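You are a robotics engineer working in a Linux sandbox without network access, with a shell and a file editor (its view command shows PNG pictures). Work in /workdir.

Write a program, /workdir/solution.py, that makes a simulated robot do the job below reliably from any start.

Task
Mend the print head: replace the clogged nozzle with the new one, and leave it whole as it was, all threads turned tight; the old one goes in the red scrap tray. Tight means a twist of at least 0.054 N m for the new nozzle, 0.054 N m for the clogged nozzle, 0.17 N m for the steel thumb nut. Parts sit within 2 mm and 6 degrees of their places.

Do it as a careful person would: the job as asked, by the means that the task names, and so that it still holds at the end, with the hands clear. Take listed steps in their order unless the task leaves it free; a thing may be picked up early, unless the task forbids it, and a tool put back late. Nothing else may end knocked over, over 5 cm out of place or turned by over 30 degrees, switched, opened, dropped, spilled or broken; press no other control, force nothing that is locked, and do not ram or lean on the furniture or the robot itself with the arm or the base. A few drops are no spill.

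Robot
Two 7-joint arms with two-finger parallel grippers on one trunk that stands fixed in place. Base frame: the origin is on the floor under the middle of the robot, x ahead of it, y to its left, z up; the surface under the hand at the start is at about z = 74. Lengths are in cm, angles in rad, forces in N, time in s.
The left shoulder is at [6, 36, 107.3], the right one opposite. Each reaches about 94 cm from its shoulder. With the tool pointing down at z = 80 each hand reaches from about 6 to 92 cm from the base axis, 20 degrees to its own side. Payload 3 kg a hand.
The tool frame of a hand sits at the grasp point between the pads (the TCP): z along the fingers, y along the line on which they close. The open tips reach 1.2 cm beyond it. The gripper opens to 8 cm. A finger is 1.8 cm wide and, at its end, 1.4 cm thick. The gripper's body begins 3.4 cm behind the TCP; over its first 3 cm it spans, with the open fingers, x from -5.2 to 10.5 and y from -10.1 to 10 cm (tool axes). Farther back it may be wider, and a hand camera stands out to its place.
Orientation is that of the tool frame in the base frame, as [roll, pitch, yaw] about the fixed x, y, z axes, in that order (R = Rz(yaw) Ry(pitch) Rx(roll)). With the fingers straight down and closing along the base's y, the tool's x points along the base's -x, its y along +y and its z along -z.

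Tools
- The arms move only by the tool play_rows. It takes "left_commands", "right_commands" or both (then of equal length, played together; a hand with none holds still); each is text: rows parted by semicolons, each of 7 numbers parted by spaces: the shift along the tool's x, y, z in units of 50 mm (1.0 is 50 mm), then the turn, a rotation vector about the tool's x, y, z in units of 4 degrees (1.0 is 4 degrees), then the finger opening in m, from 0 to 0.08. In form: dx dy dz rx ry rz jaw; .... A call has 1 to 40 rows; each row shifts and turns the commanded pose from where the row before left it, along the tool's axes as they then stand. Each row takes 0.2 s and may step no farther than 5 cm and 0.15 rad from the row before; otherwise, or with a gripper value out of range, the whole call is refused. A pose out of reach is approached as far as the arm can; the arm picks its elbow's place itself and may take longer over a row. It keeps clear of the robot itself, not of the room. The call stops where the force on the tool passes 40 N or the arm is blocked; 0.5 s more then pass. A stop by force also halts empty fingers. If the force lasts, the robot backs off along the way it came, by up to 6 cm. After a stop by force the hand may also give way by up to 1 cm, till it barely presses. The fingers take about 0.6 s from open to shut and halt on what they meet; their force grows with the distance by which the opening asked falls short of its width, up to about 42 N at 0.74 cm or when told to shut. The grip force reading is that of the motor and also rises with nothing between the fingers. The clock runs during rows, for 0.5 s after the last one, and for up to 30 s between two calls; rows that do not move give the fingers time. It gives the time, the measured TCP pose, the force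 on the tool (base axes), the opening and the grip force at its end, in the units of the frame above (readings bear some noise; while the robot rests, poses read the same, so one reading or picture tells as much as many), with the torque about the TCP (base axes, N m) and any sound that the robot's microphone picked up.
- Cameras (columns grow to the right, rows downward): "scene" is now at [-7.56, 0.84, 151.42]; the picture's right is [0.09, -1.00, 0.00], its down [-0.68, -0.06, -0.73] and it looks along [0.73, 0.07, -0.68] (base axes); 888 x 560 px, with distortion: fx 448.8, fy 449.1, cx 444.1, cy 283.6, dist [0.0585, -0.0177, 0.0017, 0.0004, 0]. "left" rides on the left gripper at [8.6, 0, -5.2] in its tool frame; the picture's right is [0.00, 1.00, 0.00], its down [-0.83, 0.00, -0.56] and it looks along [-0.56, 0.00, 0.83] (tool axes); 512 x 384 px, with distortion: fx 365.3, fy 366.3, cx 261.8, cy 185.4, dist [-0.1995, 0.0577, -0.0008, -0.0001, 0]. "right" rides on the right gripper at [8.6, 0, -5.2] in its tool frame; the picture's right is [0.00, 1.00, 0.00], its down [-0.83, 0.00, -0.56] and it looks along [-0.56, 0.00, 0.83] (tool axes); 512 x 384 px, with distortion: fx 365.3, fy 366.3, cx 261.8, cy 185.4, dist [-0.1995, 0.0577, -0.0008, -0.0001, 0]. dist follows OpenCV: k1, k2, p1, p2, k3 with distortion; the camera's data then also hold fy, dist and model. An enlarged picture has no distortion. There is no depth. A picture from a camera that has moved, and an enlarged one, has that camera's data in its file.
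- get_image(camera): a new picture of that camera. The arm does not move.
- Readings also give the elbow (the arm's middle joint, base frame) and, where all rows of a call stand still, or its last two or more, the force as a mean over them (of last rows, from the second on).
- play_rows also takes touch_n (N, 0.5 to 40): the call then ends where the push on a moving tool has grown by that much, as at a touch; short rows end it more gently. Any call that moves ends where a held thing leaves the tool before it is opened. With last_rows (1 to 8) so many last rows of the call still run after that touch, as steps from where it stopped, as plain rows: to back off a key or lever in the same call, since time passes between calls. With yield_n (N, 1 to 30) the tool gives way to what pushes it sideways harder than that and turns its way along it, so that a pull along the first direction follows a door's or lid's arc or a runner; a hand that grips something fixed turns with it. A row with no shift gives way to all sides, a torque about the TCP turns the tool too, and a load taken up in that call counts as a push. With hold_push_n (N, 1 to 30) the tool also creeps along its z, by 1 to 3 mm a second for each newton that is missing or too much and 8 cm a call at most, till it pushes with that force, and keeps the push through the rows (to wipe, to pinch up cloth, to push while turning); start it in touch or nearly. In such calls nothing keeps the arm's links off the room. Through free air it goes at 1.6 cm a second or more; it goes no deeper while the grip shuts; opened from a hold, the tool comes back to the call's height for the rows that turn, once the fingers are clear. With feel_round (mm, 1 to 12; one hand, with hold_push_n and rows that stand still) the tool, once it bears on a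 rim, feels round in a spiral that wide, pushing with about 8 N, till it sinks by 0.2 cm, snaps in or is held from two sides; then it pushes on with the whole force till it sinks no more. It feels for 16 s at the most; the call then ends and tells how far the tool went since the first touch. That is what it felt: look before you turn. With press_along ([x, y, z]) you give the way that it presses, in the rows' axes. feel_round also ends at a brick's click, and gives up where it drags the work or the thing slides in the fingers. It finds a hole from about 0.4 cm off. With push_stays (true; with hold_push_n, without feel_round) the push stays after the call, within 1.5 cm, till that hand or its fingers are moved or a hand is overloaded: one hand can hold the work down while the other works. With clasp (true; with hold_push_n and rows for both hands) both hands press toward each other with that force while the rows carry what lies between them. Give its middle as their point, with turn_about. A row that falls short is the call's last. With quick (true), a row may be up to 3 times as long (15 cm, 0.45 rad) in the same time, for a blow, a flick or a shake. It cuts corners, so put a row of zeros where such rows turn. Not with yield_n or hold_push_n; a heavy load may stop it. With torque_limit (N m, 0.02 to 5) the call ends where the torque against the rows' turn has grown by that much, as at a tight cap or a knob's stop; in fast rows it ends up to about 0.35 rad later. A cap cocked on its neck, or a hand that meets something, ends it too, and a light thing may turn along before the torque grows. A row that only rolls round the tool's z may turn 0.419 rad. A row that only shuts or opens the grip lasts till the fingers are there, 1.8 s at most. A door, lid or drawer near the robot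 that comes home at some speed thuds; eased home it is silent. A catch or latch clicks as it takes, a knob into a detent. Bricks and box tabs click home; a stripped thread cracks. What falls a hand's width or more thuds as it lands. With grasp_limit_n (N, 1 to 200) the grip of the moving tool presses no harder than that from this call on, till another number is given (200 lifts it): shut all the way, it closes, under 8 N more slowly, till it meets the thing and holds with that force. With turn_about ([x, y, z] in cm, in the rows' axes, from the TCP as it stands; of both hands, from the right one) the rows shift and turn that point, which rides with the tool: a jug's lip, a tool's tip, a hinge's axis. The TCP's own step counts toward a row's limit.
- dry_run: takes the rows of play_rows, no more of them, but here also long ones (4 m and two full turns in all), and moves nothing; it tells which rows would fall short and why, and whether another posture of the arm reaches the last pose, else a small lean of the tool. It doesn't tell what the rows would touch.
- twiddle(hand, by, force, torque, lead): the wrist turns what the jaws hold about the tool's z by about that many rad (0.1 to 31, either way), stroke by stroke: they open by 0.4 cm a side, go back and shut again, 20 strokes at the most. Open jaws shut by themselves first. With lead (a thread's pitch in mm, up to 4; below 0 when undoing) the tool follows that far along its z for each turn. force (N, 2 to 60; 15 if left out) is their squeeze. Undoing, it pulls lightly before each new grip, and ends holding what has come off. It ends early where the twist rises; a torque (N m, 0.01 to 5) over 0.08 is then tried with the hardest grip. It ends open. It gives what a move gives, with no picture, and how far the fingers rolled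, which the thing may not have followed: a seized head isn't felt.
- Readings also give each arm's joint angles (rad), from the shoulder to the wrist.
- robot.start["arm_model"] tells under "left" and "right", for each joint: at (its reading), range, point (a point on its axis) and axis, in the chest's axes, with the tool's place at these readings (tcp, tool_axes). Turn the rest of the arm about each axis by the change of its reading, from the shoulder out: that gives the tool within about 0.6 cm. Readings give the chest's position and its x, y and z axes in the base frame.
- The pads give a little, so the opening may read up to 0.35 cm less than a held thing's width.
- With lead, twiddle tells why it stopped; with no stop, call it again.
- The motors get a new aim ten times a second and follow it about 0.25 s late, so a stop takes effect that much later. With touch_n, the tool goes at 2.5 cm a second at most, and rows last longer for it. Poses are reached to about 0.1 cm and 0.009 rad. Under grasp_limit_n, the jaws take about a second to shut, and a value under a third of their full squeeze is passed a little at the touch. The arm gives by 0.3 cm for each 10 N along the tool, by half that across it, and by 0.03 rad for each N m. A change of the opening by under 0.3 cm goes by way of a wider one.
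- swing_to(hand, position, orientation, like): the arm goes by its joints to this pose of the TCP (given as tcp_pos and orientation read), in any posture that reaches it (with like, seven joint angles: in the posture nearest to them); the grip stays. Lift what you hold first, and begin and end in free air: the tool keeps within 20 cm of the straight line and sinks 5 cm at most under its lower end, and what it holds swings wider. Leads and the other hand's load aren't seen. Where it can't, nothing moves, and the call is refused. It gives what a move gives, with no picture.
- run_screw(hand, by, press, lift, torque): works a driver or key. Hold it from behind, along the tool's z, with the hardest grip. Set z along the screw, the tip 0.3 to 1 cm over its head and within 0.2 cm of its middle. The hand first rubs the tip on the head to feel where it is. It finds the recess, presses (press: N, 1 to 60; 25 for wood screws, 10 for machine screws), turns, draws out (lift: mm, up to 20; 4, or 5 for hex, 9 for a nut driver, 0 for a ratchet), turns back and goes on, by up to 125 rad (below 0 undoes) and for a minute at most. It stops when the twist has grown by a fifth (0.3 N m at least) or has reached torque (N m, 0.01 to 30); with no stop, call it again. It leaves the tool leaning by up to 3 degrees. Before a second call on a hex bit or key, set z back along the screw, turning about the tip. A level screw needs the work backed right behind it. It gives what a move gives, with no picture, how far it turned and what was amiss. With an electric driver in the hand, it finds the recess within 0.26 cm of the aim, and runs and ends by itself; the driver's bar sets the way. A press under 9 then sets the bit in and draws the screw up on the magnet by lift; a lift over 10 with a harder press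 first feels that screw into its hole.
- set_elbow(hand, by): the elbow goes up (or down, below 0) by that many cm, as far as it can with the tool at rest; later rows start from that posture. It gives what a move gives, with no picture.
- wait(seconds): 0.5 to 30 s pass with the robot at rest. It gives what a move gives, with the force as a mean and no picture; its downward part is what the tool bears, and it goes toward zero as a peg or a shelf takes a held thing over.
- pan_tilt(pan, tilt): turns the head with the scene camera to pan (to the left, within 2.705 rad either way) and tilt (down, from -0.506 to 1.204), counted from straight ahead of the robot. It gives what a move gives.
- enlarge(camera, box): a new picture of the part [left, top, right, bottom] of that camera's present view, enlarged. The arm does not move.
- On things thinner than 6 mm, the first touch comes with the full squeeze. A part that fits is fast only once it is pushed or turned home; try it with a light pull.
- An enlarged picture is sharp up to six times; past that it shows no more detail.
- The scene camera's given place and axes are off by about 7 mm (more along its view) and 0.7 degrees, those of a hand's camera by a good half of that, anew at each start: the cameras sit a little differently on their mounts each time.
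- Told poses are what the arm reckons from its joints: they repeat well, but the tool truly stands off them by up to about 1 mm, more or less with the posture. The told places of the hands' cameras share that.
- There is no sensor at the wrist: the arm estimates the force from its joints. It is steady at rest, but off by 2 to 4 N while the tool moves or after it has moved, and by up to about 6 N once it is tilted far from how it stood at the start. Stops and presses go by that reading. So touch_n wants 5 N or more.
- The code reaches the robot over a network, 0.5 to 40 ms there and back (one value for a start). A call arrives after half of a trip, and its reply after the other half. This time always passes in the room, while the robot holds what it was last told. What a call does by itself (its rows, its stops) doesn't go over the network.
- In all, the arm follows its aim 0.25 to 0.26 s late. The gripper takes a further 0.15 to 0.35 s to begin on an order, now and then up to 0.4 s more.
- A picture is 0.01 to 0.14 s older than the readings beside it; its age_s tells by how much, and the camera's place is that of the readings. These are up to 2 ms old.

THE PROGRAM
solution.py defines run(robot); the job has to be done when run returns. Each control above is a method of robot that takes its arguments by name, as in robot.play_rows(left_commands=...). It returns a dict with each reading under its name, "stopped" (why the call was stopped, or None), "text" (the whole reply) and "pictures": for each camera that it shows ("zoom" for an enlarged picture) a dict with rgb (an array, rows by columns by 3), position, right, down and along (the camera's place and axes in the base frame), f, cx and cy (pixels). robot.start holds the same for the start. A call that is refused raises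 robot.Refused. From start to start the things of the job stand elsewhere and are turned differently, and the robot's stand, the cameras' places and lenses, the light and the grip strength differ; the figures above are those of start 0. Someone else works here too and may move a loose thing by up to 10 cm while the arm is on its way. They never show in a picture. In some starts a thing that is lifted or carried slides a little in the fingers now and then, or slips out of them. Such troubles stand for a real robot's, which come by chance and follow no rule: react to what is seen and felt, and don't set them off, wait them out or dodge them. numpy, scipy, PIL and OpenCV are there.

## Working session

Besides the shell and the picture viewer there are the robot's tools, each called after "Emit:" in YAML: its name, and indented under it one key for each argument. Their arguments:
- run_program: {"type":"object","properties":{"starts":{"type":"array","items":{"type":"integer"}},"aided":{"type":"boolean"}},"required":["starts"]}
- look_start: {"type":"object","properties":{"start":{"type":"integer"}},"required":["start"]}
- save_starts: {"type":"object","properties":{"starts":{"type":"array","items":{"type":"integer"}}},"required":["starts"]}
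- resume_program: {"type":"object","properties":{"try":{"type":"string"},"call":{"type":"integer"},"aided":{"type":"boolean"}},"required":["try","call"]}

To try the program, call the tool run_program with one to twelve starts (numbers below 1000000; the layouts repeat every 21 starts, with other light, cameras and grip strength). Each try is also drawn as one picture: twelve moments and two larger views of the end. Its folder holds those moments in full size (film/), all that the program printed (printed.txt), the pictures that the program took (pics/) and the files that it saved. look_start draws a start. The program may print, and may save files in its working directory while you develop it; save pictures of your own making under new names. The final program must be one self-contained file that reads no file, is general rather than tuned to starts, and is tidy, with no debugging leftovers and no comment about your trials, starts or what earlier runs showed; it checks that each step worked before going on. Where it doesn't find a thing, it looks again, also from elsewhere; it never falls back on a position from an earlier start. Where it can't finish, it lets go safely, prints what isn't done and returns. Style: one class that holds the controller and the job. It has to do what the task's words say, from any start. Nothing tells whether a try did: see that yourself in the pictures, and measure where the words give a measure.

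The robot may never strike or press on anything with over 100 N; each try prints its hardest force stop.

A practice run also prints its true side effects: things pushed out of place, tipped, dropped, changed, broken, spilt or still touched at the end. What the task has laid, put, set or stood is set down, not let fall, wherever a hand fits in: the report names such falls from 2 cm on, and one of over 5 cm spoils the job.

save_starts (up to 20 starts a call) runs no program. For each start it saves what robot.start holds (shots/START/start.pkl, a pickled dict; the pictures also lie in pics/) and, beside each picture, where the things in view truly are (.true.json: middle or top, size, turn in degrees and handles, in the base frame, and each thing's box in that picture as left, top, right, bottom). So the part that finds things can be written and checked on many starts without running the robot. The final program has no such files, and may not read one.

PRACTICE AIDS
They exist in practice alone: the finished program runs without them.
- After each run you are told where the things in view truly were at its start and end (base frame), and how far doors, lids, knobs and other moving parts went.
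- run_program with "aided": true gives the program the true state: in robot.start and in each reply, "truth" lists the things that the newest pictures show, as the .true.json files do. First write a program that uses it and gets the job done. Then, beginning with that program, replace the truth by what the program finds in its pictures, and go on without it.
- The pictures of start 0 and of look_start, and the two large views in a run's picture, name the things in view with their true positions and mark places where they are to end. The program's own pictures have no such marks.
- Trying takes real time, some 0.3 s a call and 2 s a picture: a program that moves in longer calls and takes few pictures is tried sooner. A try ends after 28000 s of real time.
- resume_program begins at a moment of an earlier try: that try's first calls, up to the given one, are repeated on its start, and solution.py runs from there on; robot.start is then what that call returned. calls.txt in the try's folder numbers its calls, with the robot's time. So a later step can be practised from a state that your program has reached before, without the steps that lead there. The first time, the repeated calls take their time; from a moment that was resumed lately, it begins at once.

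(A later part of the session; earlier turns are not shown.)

```bash
cd /workdir && cat > dev/lg.sh <<'E'
#!/bin/bash
# lg.sh dir [from-step-regex]
grep -v "glide settle\|set_jaw\|wind_back\|> lower\|> let_go\|> close_on\|glide let_go" /workdir/runs/$1/log.txt | sed -n "/^== ${2:-}/,\$p" | sed 's/stopped in row [0-9]* ([a-z]* hand): the force on the tool changed.*a /TOUCH /; s/  */ /g; s/print head/head/; s/TRUE None//' | cut -c1-${3:-190}
E
chmod +x dev/lg.sh; dev/lg.sh 020_start0 | grep -v " travel \|glide lower.*[0-9] $" | awk '!/ stroke / || (++n%4==0)'
```

```text
== 2 take off the cooling duct #84 t0 real 0
 > pull_off #84 t0 cooling duct
 choose pull_off 2 right [76.44 1.23 82.24] yaw 90 pitch 0 cost 0.20 room [1.5 7. 3. ] spare 0.9 0.0s
 fit check_head head v87 0.79 moved [-0.01 0.04 0. ] [75.98 1.27 78.24] yaw -90 tilt 0.0 
 < lower 0.010000000000005116
 fit note_load cooling duct v94 0.88 moved [ 0.03 -0. -0. ] [76.49 0.47 81.24] yaw -89 tilt 0.4 TRUE ([76.5, 0.3, 81.2], -90.0, 1)
 < close_on True
 #95 t223 glide pull_off [76.47, 1.26, 85.96] F [-0.2, -1.0, -1.3] w 5.02 
 > park #95 t223
 choose park 684 right [62.37 13.22 76.07] yaw 90 pitch 0 cost 7.05 room [2.92 0.82 3. ] spare 5.0 0.0s
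 #97 t229 glide lower [62.42, 13.21, 76.09] F [-0.7, -2.0, 0.6] w 5.02 TOUCH 
 < lower 0.023806483932446554
== 3 take off the heater cover #99 t232 real 20
 > pull_off #99 t232 heater cover
 choose pull_off 72 right [75.98 1.27 81.54] yaw 80 pitch 0 cost 0.11 room [0.83 6.3 3. ] spare 1.2 0.0s
 fit check_head head v102 0.79 moved [ 0.02 -0.03 0. ] [76.01 1.24 78.24] yaw -90 tilt 0.0 
 < lower 1.4210854715202004e-14
 fit note_load heater cover v107 0.86 moved [ 0.05 0.02 -0. ] [76.02 1.26 80.69] yaw -90 tilt 0.6 TRUE ([76.0, 1.0, 80.7], -90.0, 0)
 < close_on True
 #108 t247 glide pull_off [75.96, 1.27, 85.94] F [-1.6, 0.8, -1.8] w 2.53 {'heard': 'pop'}
 > park #108 t247
 choose park 5868 right [64. -8.87 76.03] yaw 80 pitch -0 cost 4.82 room [3. 0.78 3. ] spare 15.7 0.0s
 #110 t253 glide lower [64.01, -8.89, 76.03] F [-1.1, -0.3, 0.6] w 2.53 TOUCH 
 < lower 0.0007214972212779003
== 4 take off the clogged nozzle #112 t255 real 47
 > unscrew #112 t255 clogged nozzle
 fit check_head head v115 0.58 moved [-0.01 -0.02 0. ] [76. 1.22 78.24] yaw -90 tilt 0.0 
 < lower -0.010000000000005116
 #125 t289 stroke unscrew [75.9, 1.12, 82.2] F [-6.6, -1.0, 3.4] w 1.39 
 > follows #131 t309
 #132 t310 glide follows [75.91, 1.1, 82.3] F [1.4, -0.4, -1.5] w 1.39 
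 #133 t311 glide follows [75.91, 1.1, 82.29] F [-0.7, -0.7, 1.9] w 1.39 
 < follows False
 #135 t318 stroke unscrew [75.94, 1.1, 82.29] F [0.5, -0.4, 0.0] w 1.39 
 > follows #135 t318
 #136 t319 glide follows [75.95, 1.11, 82.45] F [-1.5, 1.1, 0.8] w 1.39 
 #137 t320 glide follows [75.93, 1.12, 82.7] F [-0.5, 0.1, -1.6] w 1.39 
 < follows True
 #138 t322 glide unscrew [75.86, 1.08, 85.66] F [0.1, 0.1, -0.6] w 1.39 
 > scrap #138 t322
 choose scrap 144 right [74.33 16.27 77.27] yaw 180 pitch 35 cost 0.15 room [1.08 1.71 3. ] spare 1.1 0.0s
 search close_look scrap tray 0.50
 fit close_look scrap tray v140 0.57 moved [-0.1 0.04 0. ] [77.15 16.66 75.29] yaw -90 tilt 0.0 TRUE ([77.0, 16.5, 75.2], -90.0, 0)
 #142 t330 glide lower [75.02, 16.5, 77.29] F [0.8, 0.4, 0.1] w 1.39 TOUCH 
 < lower 0.016141187292674886
== 5 put on the new nozzle #144 t332 real 125
 > pick_up #144 t332 new nozzle
 choose pick_up 15552 right [ 66.57 -16.46 77.49] yaw 70 pitch 0 cost 0.00 room [3. 2.25 3. ] spare 16.3 0.0s
 search close_look new nozzle 0.48
 fit close_look new nozzle v147 0.87 moved [0.07 0.12 0. ] [ 66.37 -16.63 76.04] yaw -90 tilt 0.0 TRUE ([66.3, -16.8, 76.0], -162.0, 0)
 choose pick_up 7776 right [ 66.37 -16.63 77.49] yaw 70 pitch 0 cost 0.00 room [3. 2.25 3. ] spare 16.5 0.0s
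 search close_look new nozzle 0.47
 fit close_look new nozzle v150 0.81 moved [-0. 0.08 0. ] [ 66.36 -16.55 76.04] yaw -90 tilt 0.0 TRUE ([66.3, -16.8, 76.0], -162.0, 0)
 < lower -0.009999999999990905
 fit note_load new nozzle v155 0.82 moved [0.06 0.1 0. ] [ 66.43 -16.45 76.04] yaw -90 tilt 0.2 TRUE ([66.3, -16.8, 76.0], -162.0, 0)
 < close_on True
 #156 t348 glide pick_up [66.38, -16.59, 80.46] F [-0.5, -0.2, -0.4] w 1.41 
 < pick_up True
 > set_in #156 t348
 choose set_in 36 right [75.93 1.06 82.78] yaw 70 pitch -0 cost 0.00 room [1.15 7.54 3. ] spare 1.5 0.0s
 fit check_load new nozzle v158 0.94 moved [-0.01 -0.02 -0.01] [75.97 1.16 83.44] yaw -90 tilt 1.9 TRUE ([75.9, 0.8, 83.4], -162.0, 0)
 fit check_head head v158 0.75 moved [-0. 0.03 0. ] [76. 1.25 77.89] yaw -90 tilt 0.0 
 #159 t353 glide set_in [75.91, 1.04, 84.17] F [-1.4, 0.2, 0.6] w 1.41 
 #162 t357 glide lower [75.96, 1.18, 82.33] F [-0.4, 0.1, 0.8] w 1.41 stopped in row 10 (right hand): the force on the tool changed by as much as was 
 < lower 0.04972076133829262
 < set_in True
 > tighten #164 t360 new nozzle
 fit check_head head v168 0.56 moved [-0.04 -0.01 0. ] [75.96 1.24 78.24] yaw -90 tilt 0.0 
 < lower -0.0899999999999892
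 #180 t393 stroke tighten [75.93, 1.1, 82.06] F [0.4, 0.4, -0.4] w 1.39 
 #188 t419 stroke tighten [75.95, 1.1, 81.83] F [0.0, -1.0, 0.3] w 1.41 
 fit tighten new nozzle v190 0.57 moved [-0.13 -0.04 0. ] [75.83 1.2 80.44] yaw -90 tilt 0.0 TRUE ([76.0, 1.0, 80.4], -162.0, 0)
 knurl 0.093 111
 fit tighten new nozzle v193 0.60 moved [-0.11 -0.1 0. ] [75.85 1.14 80.44] yaw -90 tilt 0.0 TRUE ([76.0, 1.0, 80.4], -162.0, 0)
 knurl 0.105 92
 fit tighten new nozzle v196 0.59 moved [-0.12 -0.08 0. ] [75.84 1.16 80.44] yaw -90 tilt 0.0 TRUE ([76.0, 1.0, 80.4], -162.0, 0)
 knurl 0.085 102
 #197 t436 glide tighten [76.01, 1.09, 85.92] F [-1.5, -0.4, -0.6] w 2.29 
== 6 put on the heater cover #197 t436 real 223
 > pick_up #197 t436 heater cover
 choose pick_up 15552 right [64.06 -8.84 76.04] yaw 75 pitch 0 cost 0.00 room [3. 0.8 3. ] spare 15.6 0.0s
 search close_look heater cover 0.82
 fit close_look heater cover v200 0.86 moved [-0.04 -0.05 0. ] [64.01 -8.95 75.19] yaw -90 tilt 0.1 TRUE ([64.0, -9.1, 75.1], -90.0, 0)
 choose pick_up 7776 right [64.01 -8.95 76.04] yaw 75 pitch 0 cost 0.00 room [3. 0.8 3. ] spare 15.7 0.0s
 search close_look heater cover 0.86
 fit close_look heater cover v203 0.93 moved [ 0.01 -0.08 0. ] [64.07 -8.87 75.19] yaw -90 tilt 0.1 TRUE ([64.0, -9.1, 75.1], -90.0, 0)
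 < lower -0.0607774921882509
 fit note_load heater cover v210 0.76 moved [0.08 0.12 0. ] [64.17 -8.76 75.19] yaw -90 tilt 0.4 TRUE ([64.1, -9.1, 75.2], -90.0, 0)
 < close_on True
 #211 t452 glide pick_up [64.09, -8.86, 79.04] F [-0.5, 0.1, -0.1] w 2.5 
 < pick_up True
 > set_in #211 t452
 choose set_in 36 right [75.9 1.16 82. ] yaw 70 pitch -0 cost 0.02 room [0.88 6.75 3. ] spare 1.5 0.0s
 fit check_load heater cover v213 0.96 moved [-0.06 -0.11 0.08] [75.88 1.17 84.71] yaw -95 tilt 0.7 TRUE ([75.9, 0.9, 84.7], -95.0, 0)
 fit check_head head v213 0.78 moved [0.04 0.07 0. ] [76. 1.31 78.24] yaw -90 tilt 0.0 
 #214 t457 glide set_in [75.93, 1.36, 84.58] F [-0.6, -1.1, -0.5] w 2.5 
 #217 t461 glide lower [75.98, 1.39, 82.37] F [-1.1, 0.0, 0.4] w 2.5 stopped in row 12 (right hand): the force on the tool changed by as much as was 
 #218 t463 glide lower [76.01, 1.28, 81.42] F [-1.0, -1.6, 0.3] w 2.5 TOUCH {'heard': 'snap'}
 < lower 0.002430144793251543
 < set_in True
== 7 put on the cooling duct #220 t466 real 252
 > pick_up #220 t466 cooling duct
 choose pick_up 432 right [62.45 13.21 76.06] yaw 91 pitch 0 cost 0.00 room [2.93 0.82 3. ] spare 5.0 0.0s
 search close_look cooling duct 0.65
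 fit close_look cooling duct v224 0.92 moved [-0. -0.08 0. ] [62.46 12.32 75.06] yaw -90 tilt 0.3 TRUE ([62.5, 12.2, 75.0], -90.0, 0)
 choose pick_up 216 right [62.45 13.13 76.06] yaw 90 pitch 0 cost 0.00 room [2.93 0.82 3. ] spare 5.0 0.0s
 search close_look cooling duct 0.70
 fit close_look cooling duct v227 0.86 moved [0.02 0.04 0. ] [62.48 12.36 75.06] yaw -90 tilt 0.3 TRUE ([62.5, 12.2, 75.0], -90.0, 0)
 < lower -0.07007610300645695
 fit note_load cooling duct v234 0.94 moved [ 0.06 -0.07 0. ] [62.56 12.29 75.06] yaw -89 tilt 0.3 TRUE ([62.6, 12.2, 75.0], -90.0, 0)
 < close_on True
 #235 t481 glide pick_up [62.47, 13.14, 79.0] F [-0.8, 0.2, -1.1] w 5.02 
 < pick_up True
 > set_in #235 t481
 choose set_in 1 right [76.39 1.37 82.79] yaw 90 pitch 0 cost 0.19 room [1.56 7.54 3. ] spare 0.9 0.0s
 fit check_load cooling duct v237 0.93 moved [ 0. 0.09 -0.03] [76.42 0.54 84.41] yaw -90 tilt 0.5 TRUE ([76.4, 0.4, 84.4], -91.0, 0)
 fit check_head head v237 0.60 moved [ 0. -0.05 0. ] [76. 1.26 78.24] yaw -90 tilt 0.0 
 #238 t486 glide set_in [76.34, 1.23, 84.81] F [-0.1, -0.2, -0.4] w 5.02 
 #241 t491 glide lower [76.41, 1.23, 82.3] F [-0.3, -1.5, 0.9] w 5.02 stopped in row 12 (right hand): the force on the tool changed by as much as was 
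 < lower -0.0226574259695127
 < set_in True
== 8 put on the thumb nut #243 t494 real 273
 > pick_up #243 t494 thumb nut
 choose pick_up 15552 right [63.98 1.16 75.97] yaw 60 pitch 0 cost 0.04 room [0.9 0.73 3. ] spare 10.9 0.0s
 search close_look thumb nut 0.61
 fit close_look thumb nut v246 0.85 moved [0.04 0.01 0. ] [63.96 1.06 75.02] yaw -91 tilt 0.2 TRUE ([64.0, 0.9, 74.9], -28.0, 0)
 choose pick_up 7776 right [63.96 1.06 75.97] yaw 60 pitch 0 cost 0.04 room [0.96 0.73 3. ] spare 11.0 0.0s
 search close_look thumb nut 0.58
 fit close_look thumb nut v249 0.74 moved [ 0.06 -0.01 0. ] [63.97 1.08 75.02] yaw -91 tilt 0.2 TRUE ([64.0, 0.9, 74.9], -28.0, 0)
 < lower -0.08028688534388095
 fit note_load thumb nut v256 0.72 moved [ 0.02 -0.02 0. ] [64.01 1.05 75.02] yaw -91 tilt 0.3 TRUE ([64.0, 0.9, 74.9], -28.0, 0)
 < close_on True
 #257 t510 glide pick_up [64.01, 1.07, 78.95] F [-0.5, -0.4, -0.6] w 2.34 
 < pick_up True
 > set_in #257 t510
 choose set_in 36 right [76.01 -3.67 83.6 ] yaw 60 pitch 0 cost 0.00 room [1.22 8.36 3. ] spare 3.5 0.0s
 fit check_load thumb nut v259 0.74 moved [0.04 0.01 0.01] [76.03 -3.74 83.6 ] yaw -91 tilt 0.7 TRUE ([76.0, -3.9, 83.6], -28.0, 0)
 fit check_head head v259 0.66 moved [-0.02 0.06 0. ] [75.98 1.32 78.24] yaw -90 tilt 0.0 
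 #260 t513 glide set_in [75.99, -3.61, 83.92] F [-1.3, 0.2, 0.9] w 2.34 
 #263 t516 glide lower [76.07, -3.68, 83.21] F [-1.7, -0.5, 0.1] w 2.29 TOUCH 
 < lower 0.1205121785728096
 < set_in True
 > tighten #265 t519 thumb nut
 fit check_head head v268 0.64 moved [-0. -0.06 0. ] [75.98 1.26 78.29] yaw -90 tilt 0.0 
 < lower 0.010000000000019327
 #276 t535 stroke tighten [75.93, -3.95, 82.98] F [-4.2, -4.7, -0.1] w 2.26 
 #284 t553 stroke tighten [75.96, -3.88, 82.88] F [0.1, -0.6, 0.6] w 2.3 
 #292 t571 stroke tighten [75.91, -3.92, 82.83] F [-5.8, -1.4, 2.0] w 2.26 
 #300 t590 stroke tighten [75.92, -3.93, 82.71] F [-0.7, -1.4, 0.3] w 2.3 
 #308 t610 stroke tighten [75.91, -3.93, 82.61] F [-1.8, 0.4, -0.1] w 2.26 
 #316 t629 stroke tighten [75.94, -3.89, 82.59] F [0.1, 0.0, -0.2] w 2.3 
 fit tighten thumb nut v320 0.70 moved [-0.02 -0.09 0. ] [75.98 -3.83 81.59] yaw -90 tilt 0.0 TRUE ([76.0, -4.0, 81.5], -50.0, 0)
 knurl 0.025 -151
 fit tighten thumb nut v323 0.69 moved [-0.04 -0.06 0. ] [75.96 -3.8 81.59] yaw -90 tilt 0.0 TRUE ([76.0, -4.0, 81.5], -51.0, 0)
 knurl 0.023 -159
 fit tighten thumb nut v326 0.69 moved [-0.06 -0.06 0. ] [75.94 -3.8 81.59] yaw -90 tilt 0.0 TRUE ([76.0, -4.0, 81.5], -51.0, 0)
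 knurl 0.023 -171
 #327 t647 glide tighten [75.9, -3.87, 86.52] F [-0.7, 0.8, -0.1] w 3.12 
== 9 clear the hands #327 t647 real 445
```

```bash
cd /workdir && wc -l src/*.py dev/*.py && cat src/0_head.py
```

```text
  472 src/0_head.py
  218 src/1_motion.py
  195 src/2_see.py
  313 src/3_job.py
   90 dev/base.py
   15 dev/build.py
   23 dev/e1.py
   17 dev/e10.py
   27 dev/e11.py
   26 dev/e12.py
   22 dev/e13.py
   36 dev/e2.py
   16 dev/e3.py
   28 dev/e4.py
   36 dev/e5.py
   38 dev/e6.py
   25 dev/e7.py
   14 dev/e8.py
   13 dev/e9.py
   12 dev/ed.py
   92 dev/hook.py
 1728 total
"""Replaces the clogged nozzle of a print head and puts the head together again.

Lengths are in cm, angles in rad. A pose is a pair (position, rotation matrix).
"""
from functools import lru_cache, partial
from types import SimpleNamespace as Record

import cv2
import numpy as np
from scipy.optimize import least_squares
from scipy.spatial.transform import Rotation

DEG = np.pi / 180
UP = np.array([0.0, 0.0, 1.0])
SIDE = {'left': -1, 'right': 1}
BENCH = 74.0                # rough height of the work surface; a touch refines it
LIKELY, SURE = 0.25, 0.45   # scores of a search
ANY, STEEL, BLACK, RED, ORANGE, BRASS, BLUE, PURPLE = range(8)


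# ---------------------------------------------------------------- geometry

def vec(*values):
    return np.array(values, float)


def turn(rotvec):
    return cv2.Rodrigues(np.asarray(rotvec, float))[0]


def angle_between(a, b):
    return np.linalg.norm(Rotation.from_matrix(a.T @ b).as_rotvec())


def wrap(angle, period=2 * np.pi):
    return (angle + period / 2) % period - period / 2


def heading(direction):
    return np.arctan2(direction[1], direction[0])


def attitude(yaw, pitch=0.0):
    """Tool axes. At yaw 0 the camera is on the robot's side; a pitch above 0 raises it."""
    return turn(yaw * UP) @ np.diag([-1.0, 1.0, -1.0]) @ turn([0, pitch, 0])


def pose_of(station):
    """A station is a hand's x, y, z, yaw and pitch."""
    return station[:3].copy(), attitude(*station[3:])


def raised(station, height):
    return station + vec(0, 0, height, 0, 0)


def between(start, goal, step, angle_step=0.13):
    """The stations on a straight way, without its start."""
    change = goal - start
    count = int(max(np.linalg.norm(change[:3]) / step, np.hypot(*change[3:]) / angle_step)) + 1
    return [start + change * (k + 1) / count for k in range(count)]


def to_world(pose, points):
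    return points @ pose[1].T + pose[0]


def to_local(pose, points):
    return (points - pose[0]) @ pose[1]


def compose(pose, inner):
    return to_world(pose, inner[0]), pose[1] @ inner[1]


def relative(pose, other):
    return to_local(pose, other[0]), pose[1].T @ other[1]


def cylinder(r, z0, z1, colour=ANY, x=0, y=0, top=None):
    return x, y, 0, 0, r, r if top is None else top, z0, z1, colour


def block(x0, x1, y0, y1, z0, z1, colour=ANY, r=0):
    return (x0 + x1) / 2, (y0 + y1) / 2, (x1 - x0) / 2 - r, (y1 - y0) / 2 - r, r, r, z0, z1, colour


def shape(solids, holes=(), name='', **facts):
    """Solids are upright prisms with rounded corners; holes are flat ones that only add an edge."""
    return Record(name=name, solids=np.array(solids, float), holes=np.array(holes, float).reshape(-1, 9), **facts)


def distance(solids, points):
    """Signed distance from each point to the nearest of the solids."""
    x, y, half_x, half_y, r0, r1, z0, z1 = solids.T[:8].astype(np.float32)
    px, py, pz = np.moveaxis(points.astype(np.float32)[..., None], -2, 0)
    qx, qy = np.abs(px - x) - half_x, np.abs(py - y) - half_y
    radius = r0 + (r1 - r0) * np.clip((pz - z0) / (z1 - z0 + 1e-6), 0, 1)
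    flat = np.hypot(np.maximum(qx, 0), np.maximum(qy, 0)) + np.minimum(np.maximum(qx, qy), 0) - radius
    tall = np.maximum(z0 - pz, pz - z1)
    return (np.hypot(np.maximum(flat, 0), np.maximum(tall, 0)) + np.minimum(np.maximum(flat, tall), 0)).min(-1)


def rim(solid, step, level):
    """Points and tangents round a solid, at a level from 0 (foot) to 1 (top)."""
    x, y, half_x, half_y, r0, r1, z0, z1 = solid[:8]
    points, tangents = [], []
    for k, signs in enumerate(((1, 1), (-1, 1), (-1, -1), (1, -1))):
        corner = vec(x, y) + vec(half_x, half_y) * signs
        arc, side = max(3, int(1.6 * r0 / step)) if r0 else 1, int(2 * (half_x, half_y)[k % 2] / step)
        a = np.r_[k + (np.arange(arc) + 0.5) / arc, np.full(side, k + 1)] * np.pi / 2
        run = np.r_[np.zeros(arc), (np.arange(side) + 0.5) / max(side, 1) * 2 * (half_x, half_y)[k % 2]]
        along = np.c_[-np.sin(a), np.cos(a)]
        points.append(corner + (r0 + level * (r1 - r0)) * np.c_[np.cos(a), np.sin(a)] + run[:, None] * along)
        tangents.append(along)
    points, tangents = np.vstack(points), np.vstack(tangents)
    return np.c_[points, np.full(len(points), z0 + level * (z1 - z0))], np.c_[tangents, np.zeros(len(points))]


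def outline(thing, eye, step):
    """Points and tangents of the edges that a shape may show to an eye, in its own frame."""
    edges = [rim(hole, step / 2, 1) for hole in thing.holes]
    for solid in thing.solids:
        foot, top = rim(solid, step, 0), rim(solid, step, 1)
        edges += [foot, top]
        bearing = wrap(heading((foot[0] - eye).T) - heading(solid[:2] - eye[:2]))
        count = int((solid[7] - solid[6]) / step)
        for k in (bearing.argmin(), bearing.argmax()) if count else ():
            rise = top[0][k] - foot[0][k]
            edges.append((foot[0][k] + np.outer((np.arange(count) + 0.5) / count, rise),
                          np.tile(rise / np.linalg.norm(rise), (count, 1))))
    return [np.vstack(column) for column in zip(*edges)]


def skin(thing, step):
    """Points spread over the faces of a shape, and the colour that each should have."""
    points, colours = [], []
    for solid in thing.solids:
        count = max(1, int((solid[7] - solid[6]) / step))
        rings = [rim(solid, step, (k + 0.5) / count)[0] for k in range(count)]
        for level in (0, 1):
            edge = rim(solid, step, level)[0]
            rings += [edge.mean(0) + share * (edge - edge.mean(0))[::skip] for share, skip in ((0.8, 1), (0.5, 2))]
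        points += rings
        colours += [solid[8]] * sum(map(len, rings))
    points, colours = np.vstack(points), np.array(colours, int)
    round_holes = thing.holes[thing.holes[:, 2] == 0]
    keep = distance(round_holes, points) > 0.05 if len(round_holes) else slice(None)
    return points[keep], colours[keep]


def hidden(bodies, eye, points):
    """Which points lie behind one of the bodies, each a pair (shape, pose), as seen from the eye."""
    sight = eye - points
    sight /= np.linalg.norm(sight, axis=1)[:, None]
    depths = np.r_[np.arange(0.06, 0.8, 0.12), np.arange(0.8, 8, 0.3)]
    probes = points[:, None] + sight[:, None] * depths[:, None]
    covered = np.zeros(len(points), bool)
    for thing, pose in bodies:
        covered[~covered] = (distance(thing.solids, to_local(pose, probes[~covered])) < -0.02).any(1)
    return covered


# ---------------------------------------------------------------- the things

def nozzle(name, colour):
    return shape([cylinder(0.25, 0, 2, STEEL), cylinder(0.72, 2, 3, colour), cylinder(0.37, 3, 3.45, colour),
                  cylinder(0.37, 3.45, 4, colour, top=0.12)],
                 name=name, colour=colour, size=4.0, seat=vec(0, 0, 4.4), grip=vec(0, 0, 2.5), depth=0.95,
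                 width=1.42, opening=2.3, squeeze=20, lead=0.1, turns=4.0, stroke=195 * DEG, teeth=12, wrench=30,
                 entry=2.0)


OLD = nozzle('clogged nozzle', BLACK)
NEW = nozzle('new nozzle', BRASS)
NUT = shape([cylinder(0.75, 0, 0.7, STEEL), cylinder(1.15, 0.7, 1.9, STEEL)],
            [cylinder(0.28, 1.9, 1.9), cylinder(0.28, 0, 0)],
            name='thumb nut', colour=STEEL, size=2.6, seat=vec(0, -5, 6.6), grip=vec(0, 0, 1.3), depth=0.6,
            width=2.3, opening=3.1, squeeze=20, lead=0.08, turns=6.25, stroke=101 * DEG, teeth=16, wrench=40,
            entry=1.1)
COVER = shape([cylinder(1.3, 0, 2.3, BLUE)], [cylinder(0.5, 2.3, 2.3), cylinder(1.0, 0, 0)],
              name='heater cover', colour=BLUE, size=3.0, seat=vec(0, 0, 5.5), grip=vec(0, 0, 1.4), depth=0.6,
              width=2.58, opening=3.6, squeeze=15, lead=0, turns=0, entry=2.9)
DUCT = shape([cylinder(2.1, 0, 2, ORANGE), block(-0.8, 0.8, -5.85, 4.25, 0, 0.4, ORANGE),
              block(1.5, 3, -0.9, 0.9, 0, 1.55, ORANGE)],
             [cylinder(0.9, 2, 2), cylinder(0.32, 0.4, 0.4, y=-5), cylinder(0.46, 0.4, 0.4, y=3.4),
              cylinder(1.6, 0, 0)],
             name='cooling duct', colour=ORANGE, size=10.0, seat=vec(0, 0, 6.2), grip=vec(0.45, 0, 1.4), depth=0.6,
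             width=5.05, opening=6.5, squeeze=20, lead=0, turns=0, entry=2.2)
TRAY = shape([block(-4.3, 4.3, -5.3, 5.3, 0, 0.4, RED, r=1)]
             + [block(x - 0.15, x + 0.15, -4.9, 4.9, 0, 2.5, RED) for x in (-4.15, 4.15)]
             + [block(-3.9, 3.9, y - 0.15, y + 0.15, 0, 2.5, RED) for y in (-5.15, 5.15)],
             name='scrap tray', colour=RED, size=11.0, grip=vec(0, 0, 1.3))
FRAME = shape([block(-4, 5.4, -6, 6, 0, 0.6, PURPLE), block(-2.2, 2.2, -5.9, 4.2, 2.4, 2.8, STEEL),
               block(2.4, 4.35, -1.8, 1.8, 0.6, 4), block(-1.7, 1.7, 2.8, 4, 2.8, 6.2, BLACK, r=0.15),
               cylinder(0.4, 6.2, 7, STEEL, y=3.4), cylinder(0.7, 2.8, 6.2, BLACK, y=-5),
               cylinder(0.25, 6.2, 7.7, STEEL, y=-5), cylinder(1.3, 2.8, 5.3, RED),
               cylinder(0.97, 5.5, 6.4, BRASS)],
              [cylinder(0.3, 6.4, 6.4)], name='print head')
THINGS = {thing.name: thing for thing in (OLD, NEW, NUT, COVER, DUCT, TRAY)}


def assembly(parts):
    """The print head with these parts in their seats."""
    def seated(rows, part):
        return rows + np.r_[part.seat[:2], 0, 0, 0, 0, part.seat[2], part.seat[2], 0]
    return shape(np.vstack([FRAME.solids] + [seated(part.solids, part) for part in parts]),
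                 np.vstack([FRAME.holes] + [seated(part.holes, part) for part in parts]),
                 name=FRAME.name, colour=ORANGE, size=13.0, grip=vec(0, 0, 7.3))


@lru_cache(maxsize=None)
def gripper(opening):
    """The hand in its tool frame."""
    solids = [block(-1.9, 1.9, -10.1, 10.1, -4.4, -3.4), block(-3.1, 3.1, -10.1, 10.1, -11.3, -4.4),
              block(-5.2, -2.8, -2.2, 2.2, -8.2, -4.4), block(7.6, 10.5, -1.5, 1.5, -8.3, -5.1),
              cylinder(4.6, -17, -11.3), cylinder(6, -26, -17)]
    for side in (-1, 1):
        for inner, outer, z0, z1 in ((0, 1.4, -0.6, 1.2), (0.2, 2, -1.4, -0.6), (0.5, 2.7, -3.4, -1.4)):
            solids.append(block(-0.95, 0.95, *sorted(side * (opening / 2 + vec(inner, outer))), z0, z1))
    return shape(solids)


def wire(thing, step):
    """Points along the foot, waist and top of each solid."""
    return np.vstack([rim(solid, max(step, solid[2:5].max() / 8), level)[0]
                      for solid in thing.solids for level in (0, 0.5, 1)])


def stances(thing, upright_only=False):
    """The ways a thing may rest: pairs of (height of its grip point, rotation)."""
    turns = [turn(a * DEG * UP) for a in range(0, 180 if thing is TRAY else 360, 10)]
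    round_thing = thing.size < 5
    ways = [(thing.grip[2], spin) for spin in (turns[:1] if round_thing else turns)]
    if upright_only or not hasattr(thing, 'width'):
        return ways
    if thing.colour in (STEEL, BLUE, ORANGE):
        ways += [(thing.solids[:, 7].max() - level, spin @ turn([0, np.pi, 0])) for level, spin in ways]
    if round_thing:
        ways += [(thing.width / 2, spin @ turn([0, np.pi / 2, 0])) for spin in turns]
    return ways


# ---------------------------------------------------------------- pictures

def make_view(picture, tool=np.eye(3), fix=np.zeros(6)):
    """A pinhole picture; fix is the camera's error of place and turn, in the axes of tool."""
    rgb = np.asarray(picture['rgb'])
    axes = np.array([picture['right'], picture['down'], picture['along']], float).T
    view = Record(rgb=rgb, tone=cv2.GaussianBlur(np.sqrt(rgb.astype(np.float32)), (0, 0), 1), tool=tool,
                  told=(vec(*picture['position']), axes), f=picture['f'], centre=vec(picture['cx'], picture['cy']),
                  blockers=[])
    return corrected(view, fix)


def corrected(view, fix):
    view.pose = view.told[0] + view.tool @ fix[:3], turn(view.tool @ fix[3:]) @ view.told[1]
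    return view


def project(view, points):
    local = to_local(view.pose, points)
    return view.centre + view.f * local[..., :2] / np.maximum(local[..., 2:], 0.5)


def on_plane(view, pixels, z):
    """Where the rays of these pixels meet the level z."""
    flat = (np.asarray(pixels, float) - view.centre) / view.f
    rays = np.concatenate([flat, np.ones_like(flat[..., :1])], -1) @ view.pose[1].T
    return view.pose[0] + rays * (z - view.pose[0][2]) / np.minimum(rays[..., 2:], -0.02)


def pixels_per_cm(view, point):
    return view.f / max(to_local(view.pose, point)[2], 3)


def palette(view):
    """One mask for each colour, after a white balance on the grey bench."""
    if not hasattr(view, 'masks'):
        rgb = cv2.GaussianBlur(view.rgb.astype(np.float32), (0, 0), 1)
        some = rgb[::4, ::4].reshape(-1, 3)
        grey = some[(some.min(1) > 0.72 * some.max(1)) & (some.max(1) > 70) & (some.max(1) < 250)]
        white = np.median(grey, 0) if len(grey) > 200 else np.full(3, 150)
        hue, sat, val = cv2.split(cv2.cvtColor(rgb / np.float32(white), cv2.COLOR_RGB2HSV))
        view.hsv = hue, sat, val
        view.masks = np.array([val >= 0, (sat < 0.3) & (val > 0.35), val < 0.55,
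                               ((hue > 345) | (hue < 8)) & (sat > 0.4), (hue > 12) & (hue < 31) & (sat > 0.4),
                               (hue > 31) & (hue < 58) & (sat > 0.4), (hue > 195) & (hue < 240) & (sat > 0.5),
                               (hue > 255) & (hue < 325) & (sat > 0.17)])
    return view.masks


def visible_edges(view, thing, pose, step):
    points, tangents = outline(thing, to_local(pose, view.pose[0]), step)
    keep = ~hidden([(thing, pose)] + view.blockers, view.pose[0], to_world(pose, points))
    return points[keep], tangents[keep]


def edge_normals(view, pose, points, tangents):
    pixels = project(view, to_world(pose, points))
    along = project(view, to_world(pose, points + 0.01 * tangents)) - pixels
    along /= np.linalg.norm(along, axis=1)[:, None] + 1e-9
    return pixels, along[:, ::-1] * [-1, 1]


def search(view, thing, poses, radius):
    """Slides each of the poses over the picture by up to radius; gives the best (score, pose)."""
    middle = vec(0, 0, thing.solids[:, 7].max() / 2)
    scale = pixels_per_cm(view, to_world(poses[0], middle))
    shrink = min(1.0, 50 / thing.size / scale)
    reach = int(radius * scale * shrink) + 1
    half = reach + int(thing.size * scale * shrink) + 4
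    origin = project(view, to_world(poses[0], middle)) * shrink - half
    warp = np.array([[shrink, 0, -origin[0]], [0, shrink, -origin[1]]])

    def window(image):
        soft = cv2.GaussianBlur(image.astype(np.float32), (0, 0), 0.5 / shrink)
        return cv2.warpAffine(soft, warp, (2 * half + 1,) * 2)

    tone, inside = window(view.tone), cv2.erode(window(np.ones(view.rgb.shape[:2])), np.ones((3, 3))) > 0.99
    gx, gy = (cv2.Sobel(tone, -1, *order) / 4 for order in ((1, 0), (0, 1)))
    field = ((gx + 1j * gy) ** 2).sum(-1) * inside
    field /= np.abs(field) + 0.15
    masks = np.array([window(mask) if (thing.solids[:, 8] == colour).any() else 0 * tone[..., 0]
                      for colour, mask in enumerate(palette(view))])
    shifts = np.arange(-reach, reach + 1)
    faces, colours = skin(thing, thing.size / 10)
    faces, colours = faces[colours != ANY], colours[colours != ANY]

    def grid(pixels):
        u, v = np.clip(np.round(pixels * shrink - origin).astype(int), reach, 2 * half - reach).T
        return v[:, None, None] + shifts[:, None], u[:, None, None] + shifts

    best = 0.0, poses[0]
    for pose in poses:
        points, tangents = visible_edges(view, thing, pose, thing.size / 20)
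        shown = ~hidden([(thing, pose)] + view.blockers, view.pose[0], to_world(pose, faces))
        if len(points) < 12 or shown.sum() < 4:
            continue
        pixels, normals = edge_normals(view, pose, points, tangents)
        edge = (field[grid(pixels)] * ((normals @ [1, -1j]) ** 2)[:, None, None]).real.mean(0)
        tint = masks[(colours[shown, None, None],) + grid(project(view, to_world(pose, faces[shown])))].mean(0)
        score = np.maximum(edge, 0) * tint
        row, column = np.unravel_index(score.argmax(), score.shape)
        if score[row, column] > best[0]:
            centre = to_world(pose, middle)
            moved = on_plane(view, project(view, centre) + shifts[[column, row]] / shrink, centre[2])
            best = float(score[row, column]), (pose[0] + moved - centre, pose[1])
    return best


def match_edges(view, thing, pose, reach):
    """Pairs the shape's visible edge points with the picture's edges within reach of them."""
    points, tangents = visible_edges(view, thing, pose, min(thing.size / 30, 0.2))
    pixels, normals = edge_normals(view, pose, points, tangents)
    scale = pixels_per_cm(view, pose[0])
    span = max(3, int(reach * scale))
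    steps = np.arange(-span - 1, span + 2)
    lines = pixels[:, None] + normals[:, None] * steps[:, None]
    inside = ((lines > 1) & (lines < vec(*view.rgb.shape[1::-1]) - 2)).all((1, 2))
    points, pixels, normals, lines = points[inside], pixels[inside], normals[inside], lines[inside]
    if len(points) < 12:
        return None
    profile = sum(cv2.remap(view.tone, np.float32(lines + aside * normals[:, None, ::-1] * [1, -1]), None,
                            cv2.INTER_LINEAR) for aside in (-2, 0, 2)) / 3
    slope, steps = np.linalg.norm(profile[:, 2:] - profile[:, :-2], axis=-1), steps[1:-1]
    peak = np.pad((slope[:, 1:-1] >= slope[:, 2:]) & (slope[:, 1:-1] >= slope[:, :-2]), ((0, 0), (1, 1)))
    merit = peak * np.minimum(slope, 2.5) * np.exp(-(steps / span) ** 2)
    k = np.clip(merit.argmax(1), 1, len(steps) - 2)
    before, at, after = (slope[np.arange(len(k)), k + offset] for offset in (-1, 0, 1))
    offset = steps[k] + np.clip(0.5 * (before - after) / np.minimum(before - 2 * at + after, -1e-6), -0.5, 0.5)
    strength = at * (merit.max(1) > 0)
    return Record(view=view, points=points, pixels=pixels + normals * offset[:, None], normals=normals, scale=scale,
                  weight=np.clip(strength - 0.15, 0, 1), strong=strength > 0.3)


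def misfit(pairs, pose):
    """How far each edge point is from its edge in the picture, in cm."""
    return ((project(pairs.view, to_world(pose, pairs.points)) - pairs.pixels) * pairs.normals).sum(1) / pairs.scale


def fit(views, thing, pose, freedom, axes=np.eye(3), reaches=(0.25, 0.12, 0.06, 0.06)):
    """Pulls a pose onto the pictures' edges; gives (share of the edges that agree, pose).

    freedom is the likely error along and about the given axes; 0 holds that direction fixed.
    """
    freedom, pivot = np.array(freedom, float), to_world(pose, thing.grip)
    free = freedom > 0

    def moved(values):
        change = np.zeros(6)
        change[free] = values * freedom[free]
        spin = turn(axes @ change[3:])
        return pivot + spin @ (pose[0] - pivot) + axes @ change[:3], spin @ pose[1]

    values = np.zeros(free.sum())
    for reach in reaches:
        found = [pairs for pairs in (match_edges(view, thing, moved(values), reach) for view in views) if pairs]
        if not found:
            return 0.0, pose

        def errors(trial):
            gaps = np.concatenate([pairs.weight * misfit(pairs, moved(trial)) for pairs in found]) / (reach / 4)
            return np.r_[np.sign(gaps) * np.sqrt(np.log1p(gaps ** 2)) * reach / 0.2, trial]
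        values = least_squares(errors, values, max_nfev=12).x
    agree = np.concatenate([pairs.strong & (np.abs(misfit(pairs, moved(values))) < 0.04 + 1 / pairs.scale)
                            for pairs in found])
    return agree.mean(), moved(values)


def roughness(view):
    soft = cv2.GaussianBlur(view.tone, (0, 0), 1)
    return np.sqrt(sum((cv2.Sobel(soft, -1, *order) / 4) ** 2 for order in ((1, 0), (0, 1))).sum(-1))


def plain_bench(view):
    palette(view)
    _, sat, val = view.hsv
    plain = (sat < 0.16) & (val > 0.5) & (roughness(view) < 0.45)
    return cv2.morphologyEx(plain.astype(np.uint8), cv2.MORPH_OPEN, np.ones((3, 3)))


def silhouettes(view, bodies, margin):
    mask = np.zeros(view.rgb.shape[:2], np.uint8)
    for thing, pose in bodies:
        thickness = max(1, int(2 * margin * pixels_per_cm(view, pose[0])))
        for solid in thing.solids:
            corners = to_world(pose, np.vstack([rim(solid, 1, level)[0] for level in (0, 1)]))
            if to_local(view.pose, corners)[:, 2].min() > 1:
                hull = cv2.convexHull(np.int32(project(view, corners)))
                cv2.polylines(cv2.fillConvexPoly(mask, hull, 1), [hull], True, 1, thickness)
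    return mask


def sample(view, mask, points, outside):
    pixels = np.float32(project(view, points)).reshape(-1, points.shape[-2], 2)
    return cv2.remap(mask, pixels, None, cv2.INTER_NEAREST, borderValue=outside).reshape(points.shape[:-1]) > 0


def seeds(view, thing, z):
    """Pixels at which the thing may be: patches of its colour, or for bare steel, grey patches that aren't plain."""
    mask = palette(view)[thing.colour].astype(np.uint8)
    if thing.colour == STEEL:
        mask &= roughness(view) > 0.45
        mask &= cv2.erode(np.uint8((view.hsv[1] < 0.35) & (view.hsv[2] > 0.3)), np.ones((7, 7)))
        mask &= 1 - silhouettes(view, view.blockers, 0.2)
        mask = cv2.morphologyEx(mask, cv2.MORPH_CLOSE, np.ones((5, 5)))
    elif thing.colour == BLACK:
        mask = np.uint8((view.hsv[2] < 0.45) & (view.hsv[1] > 0.25) & (wrap(view.hsv[0] - 25, 360) ** 2 < 25 ** 2))
    count, labels, stats, centres = cv2.connectedComponentsWithStats(mask)
    found = []
    for k in range(1, count):
        size = thing.size * pixels_per_cm(view, on_plane(view, centres[k], z))
        if not 0.015 < stats[k, 4] / size ** 2 < 6:
            continue
        if stats[k, 2:4].max() < 1.4 * size:
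            found.append(centres[k])
            continue
        pixels = np.argwhere(labels == k)[:, ::-1]
        cells = (pixels // (0.6 * size)) @ [1, 1000]
        found += [pixels[cells == cell].mean(0) for cell in np.unique(cells) if (cells == cell).sum() > 0.02 * size ** 2]
    return found


def knurl(view, part, pose):
    """The light and dark of the teeth on the side of a part that faces the camera, by their bearing."""
    solid = part.solids[1]
    bearings = np.round(heading(view.pose[0] - pose[0]) / (10 * DEG)) * 10 * DEG + np.arange(-50, 51) * DEG
    ring = solid[4] * np.c_[np.cos(bearings), np.sin(bearings), 0 * bearings]
    points = pose[0] + ring + (solid[6] + np.linspace(0.2, 0.8, 12)[:, None, None] * (solid[7] - solid[6])) * UP
    shade = cv2.remap(view.tone, np.float32(project(view, points)), None, cv2.INTER_LINEAR).mean((0, 2))
    return (shade * np.hanning(len(shade))) @ np.exp(1j * part.teeth * bearings) / len(shade)
```

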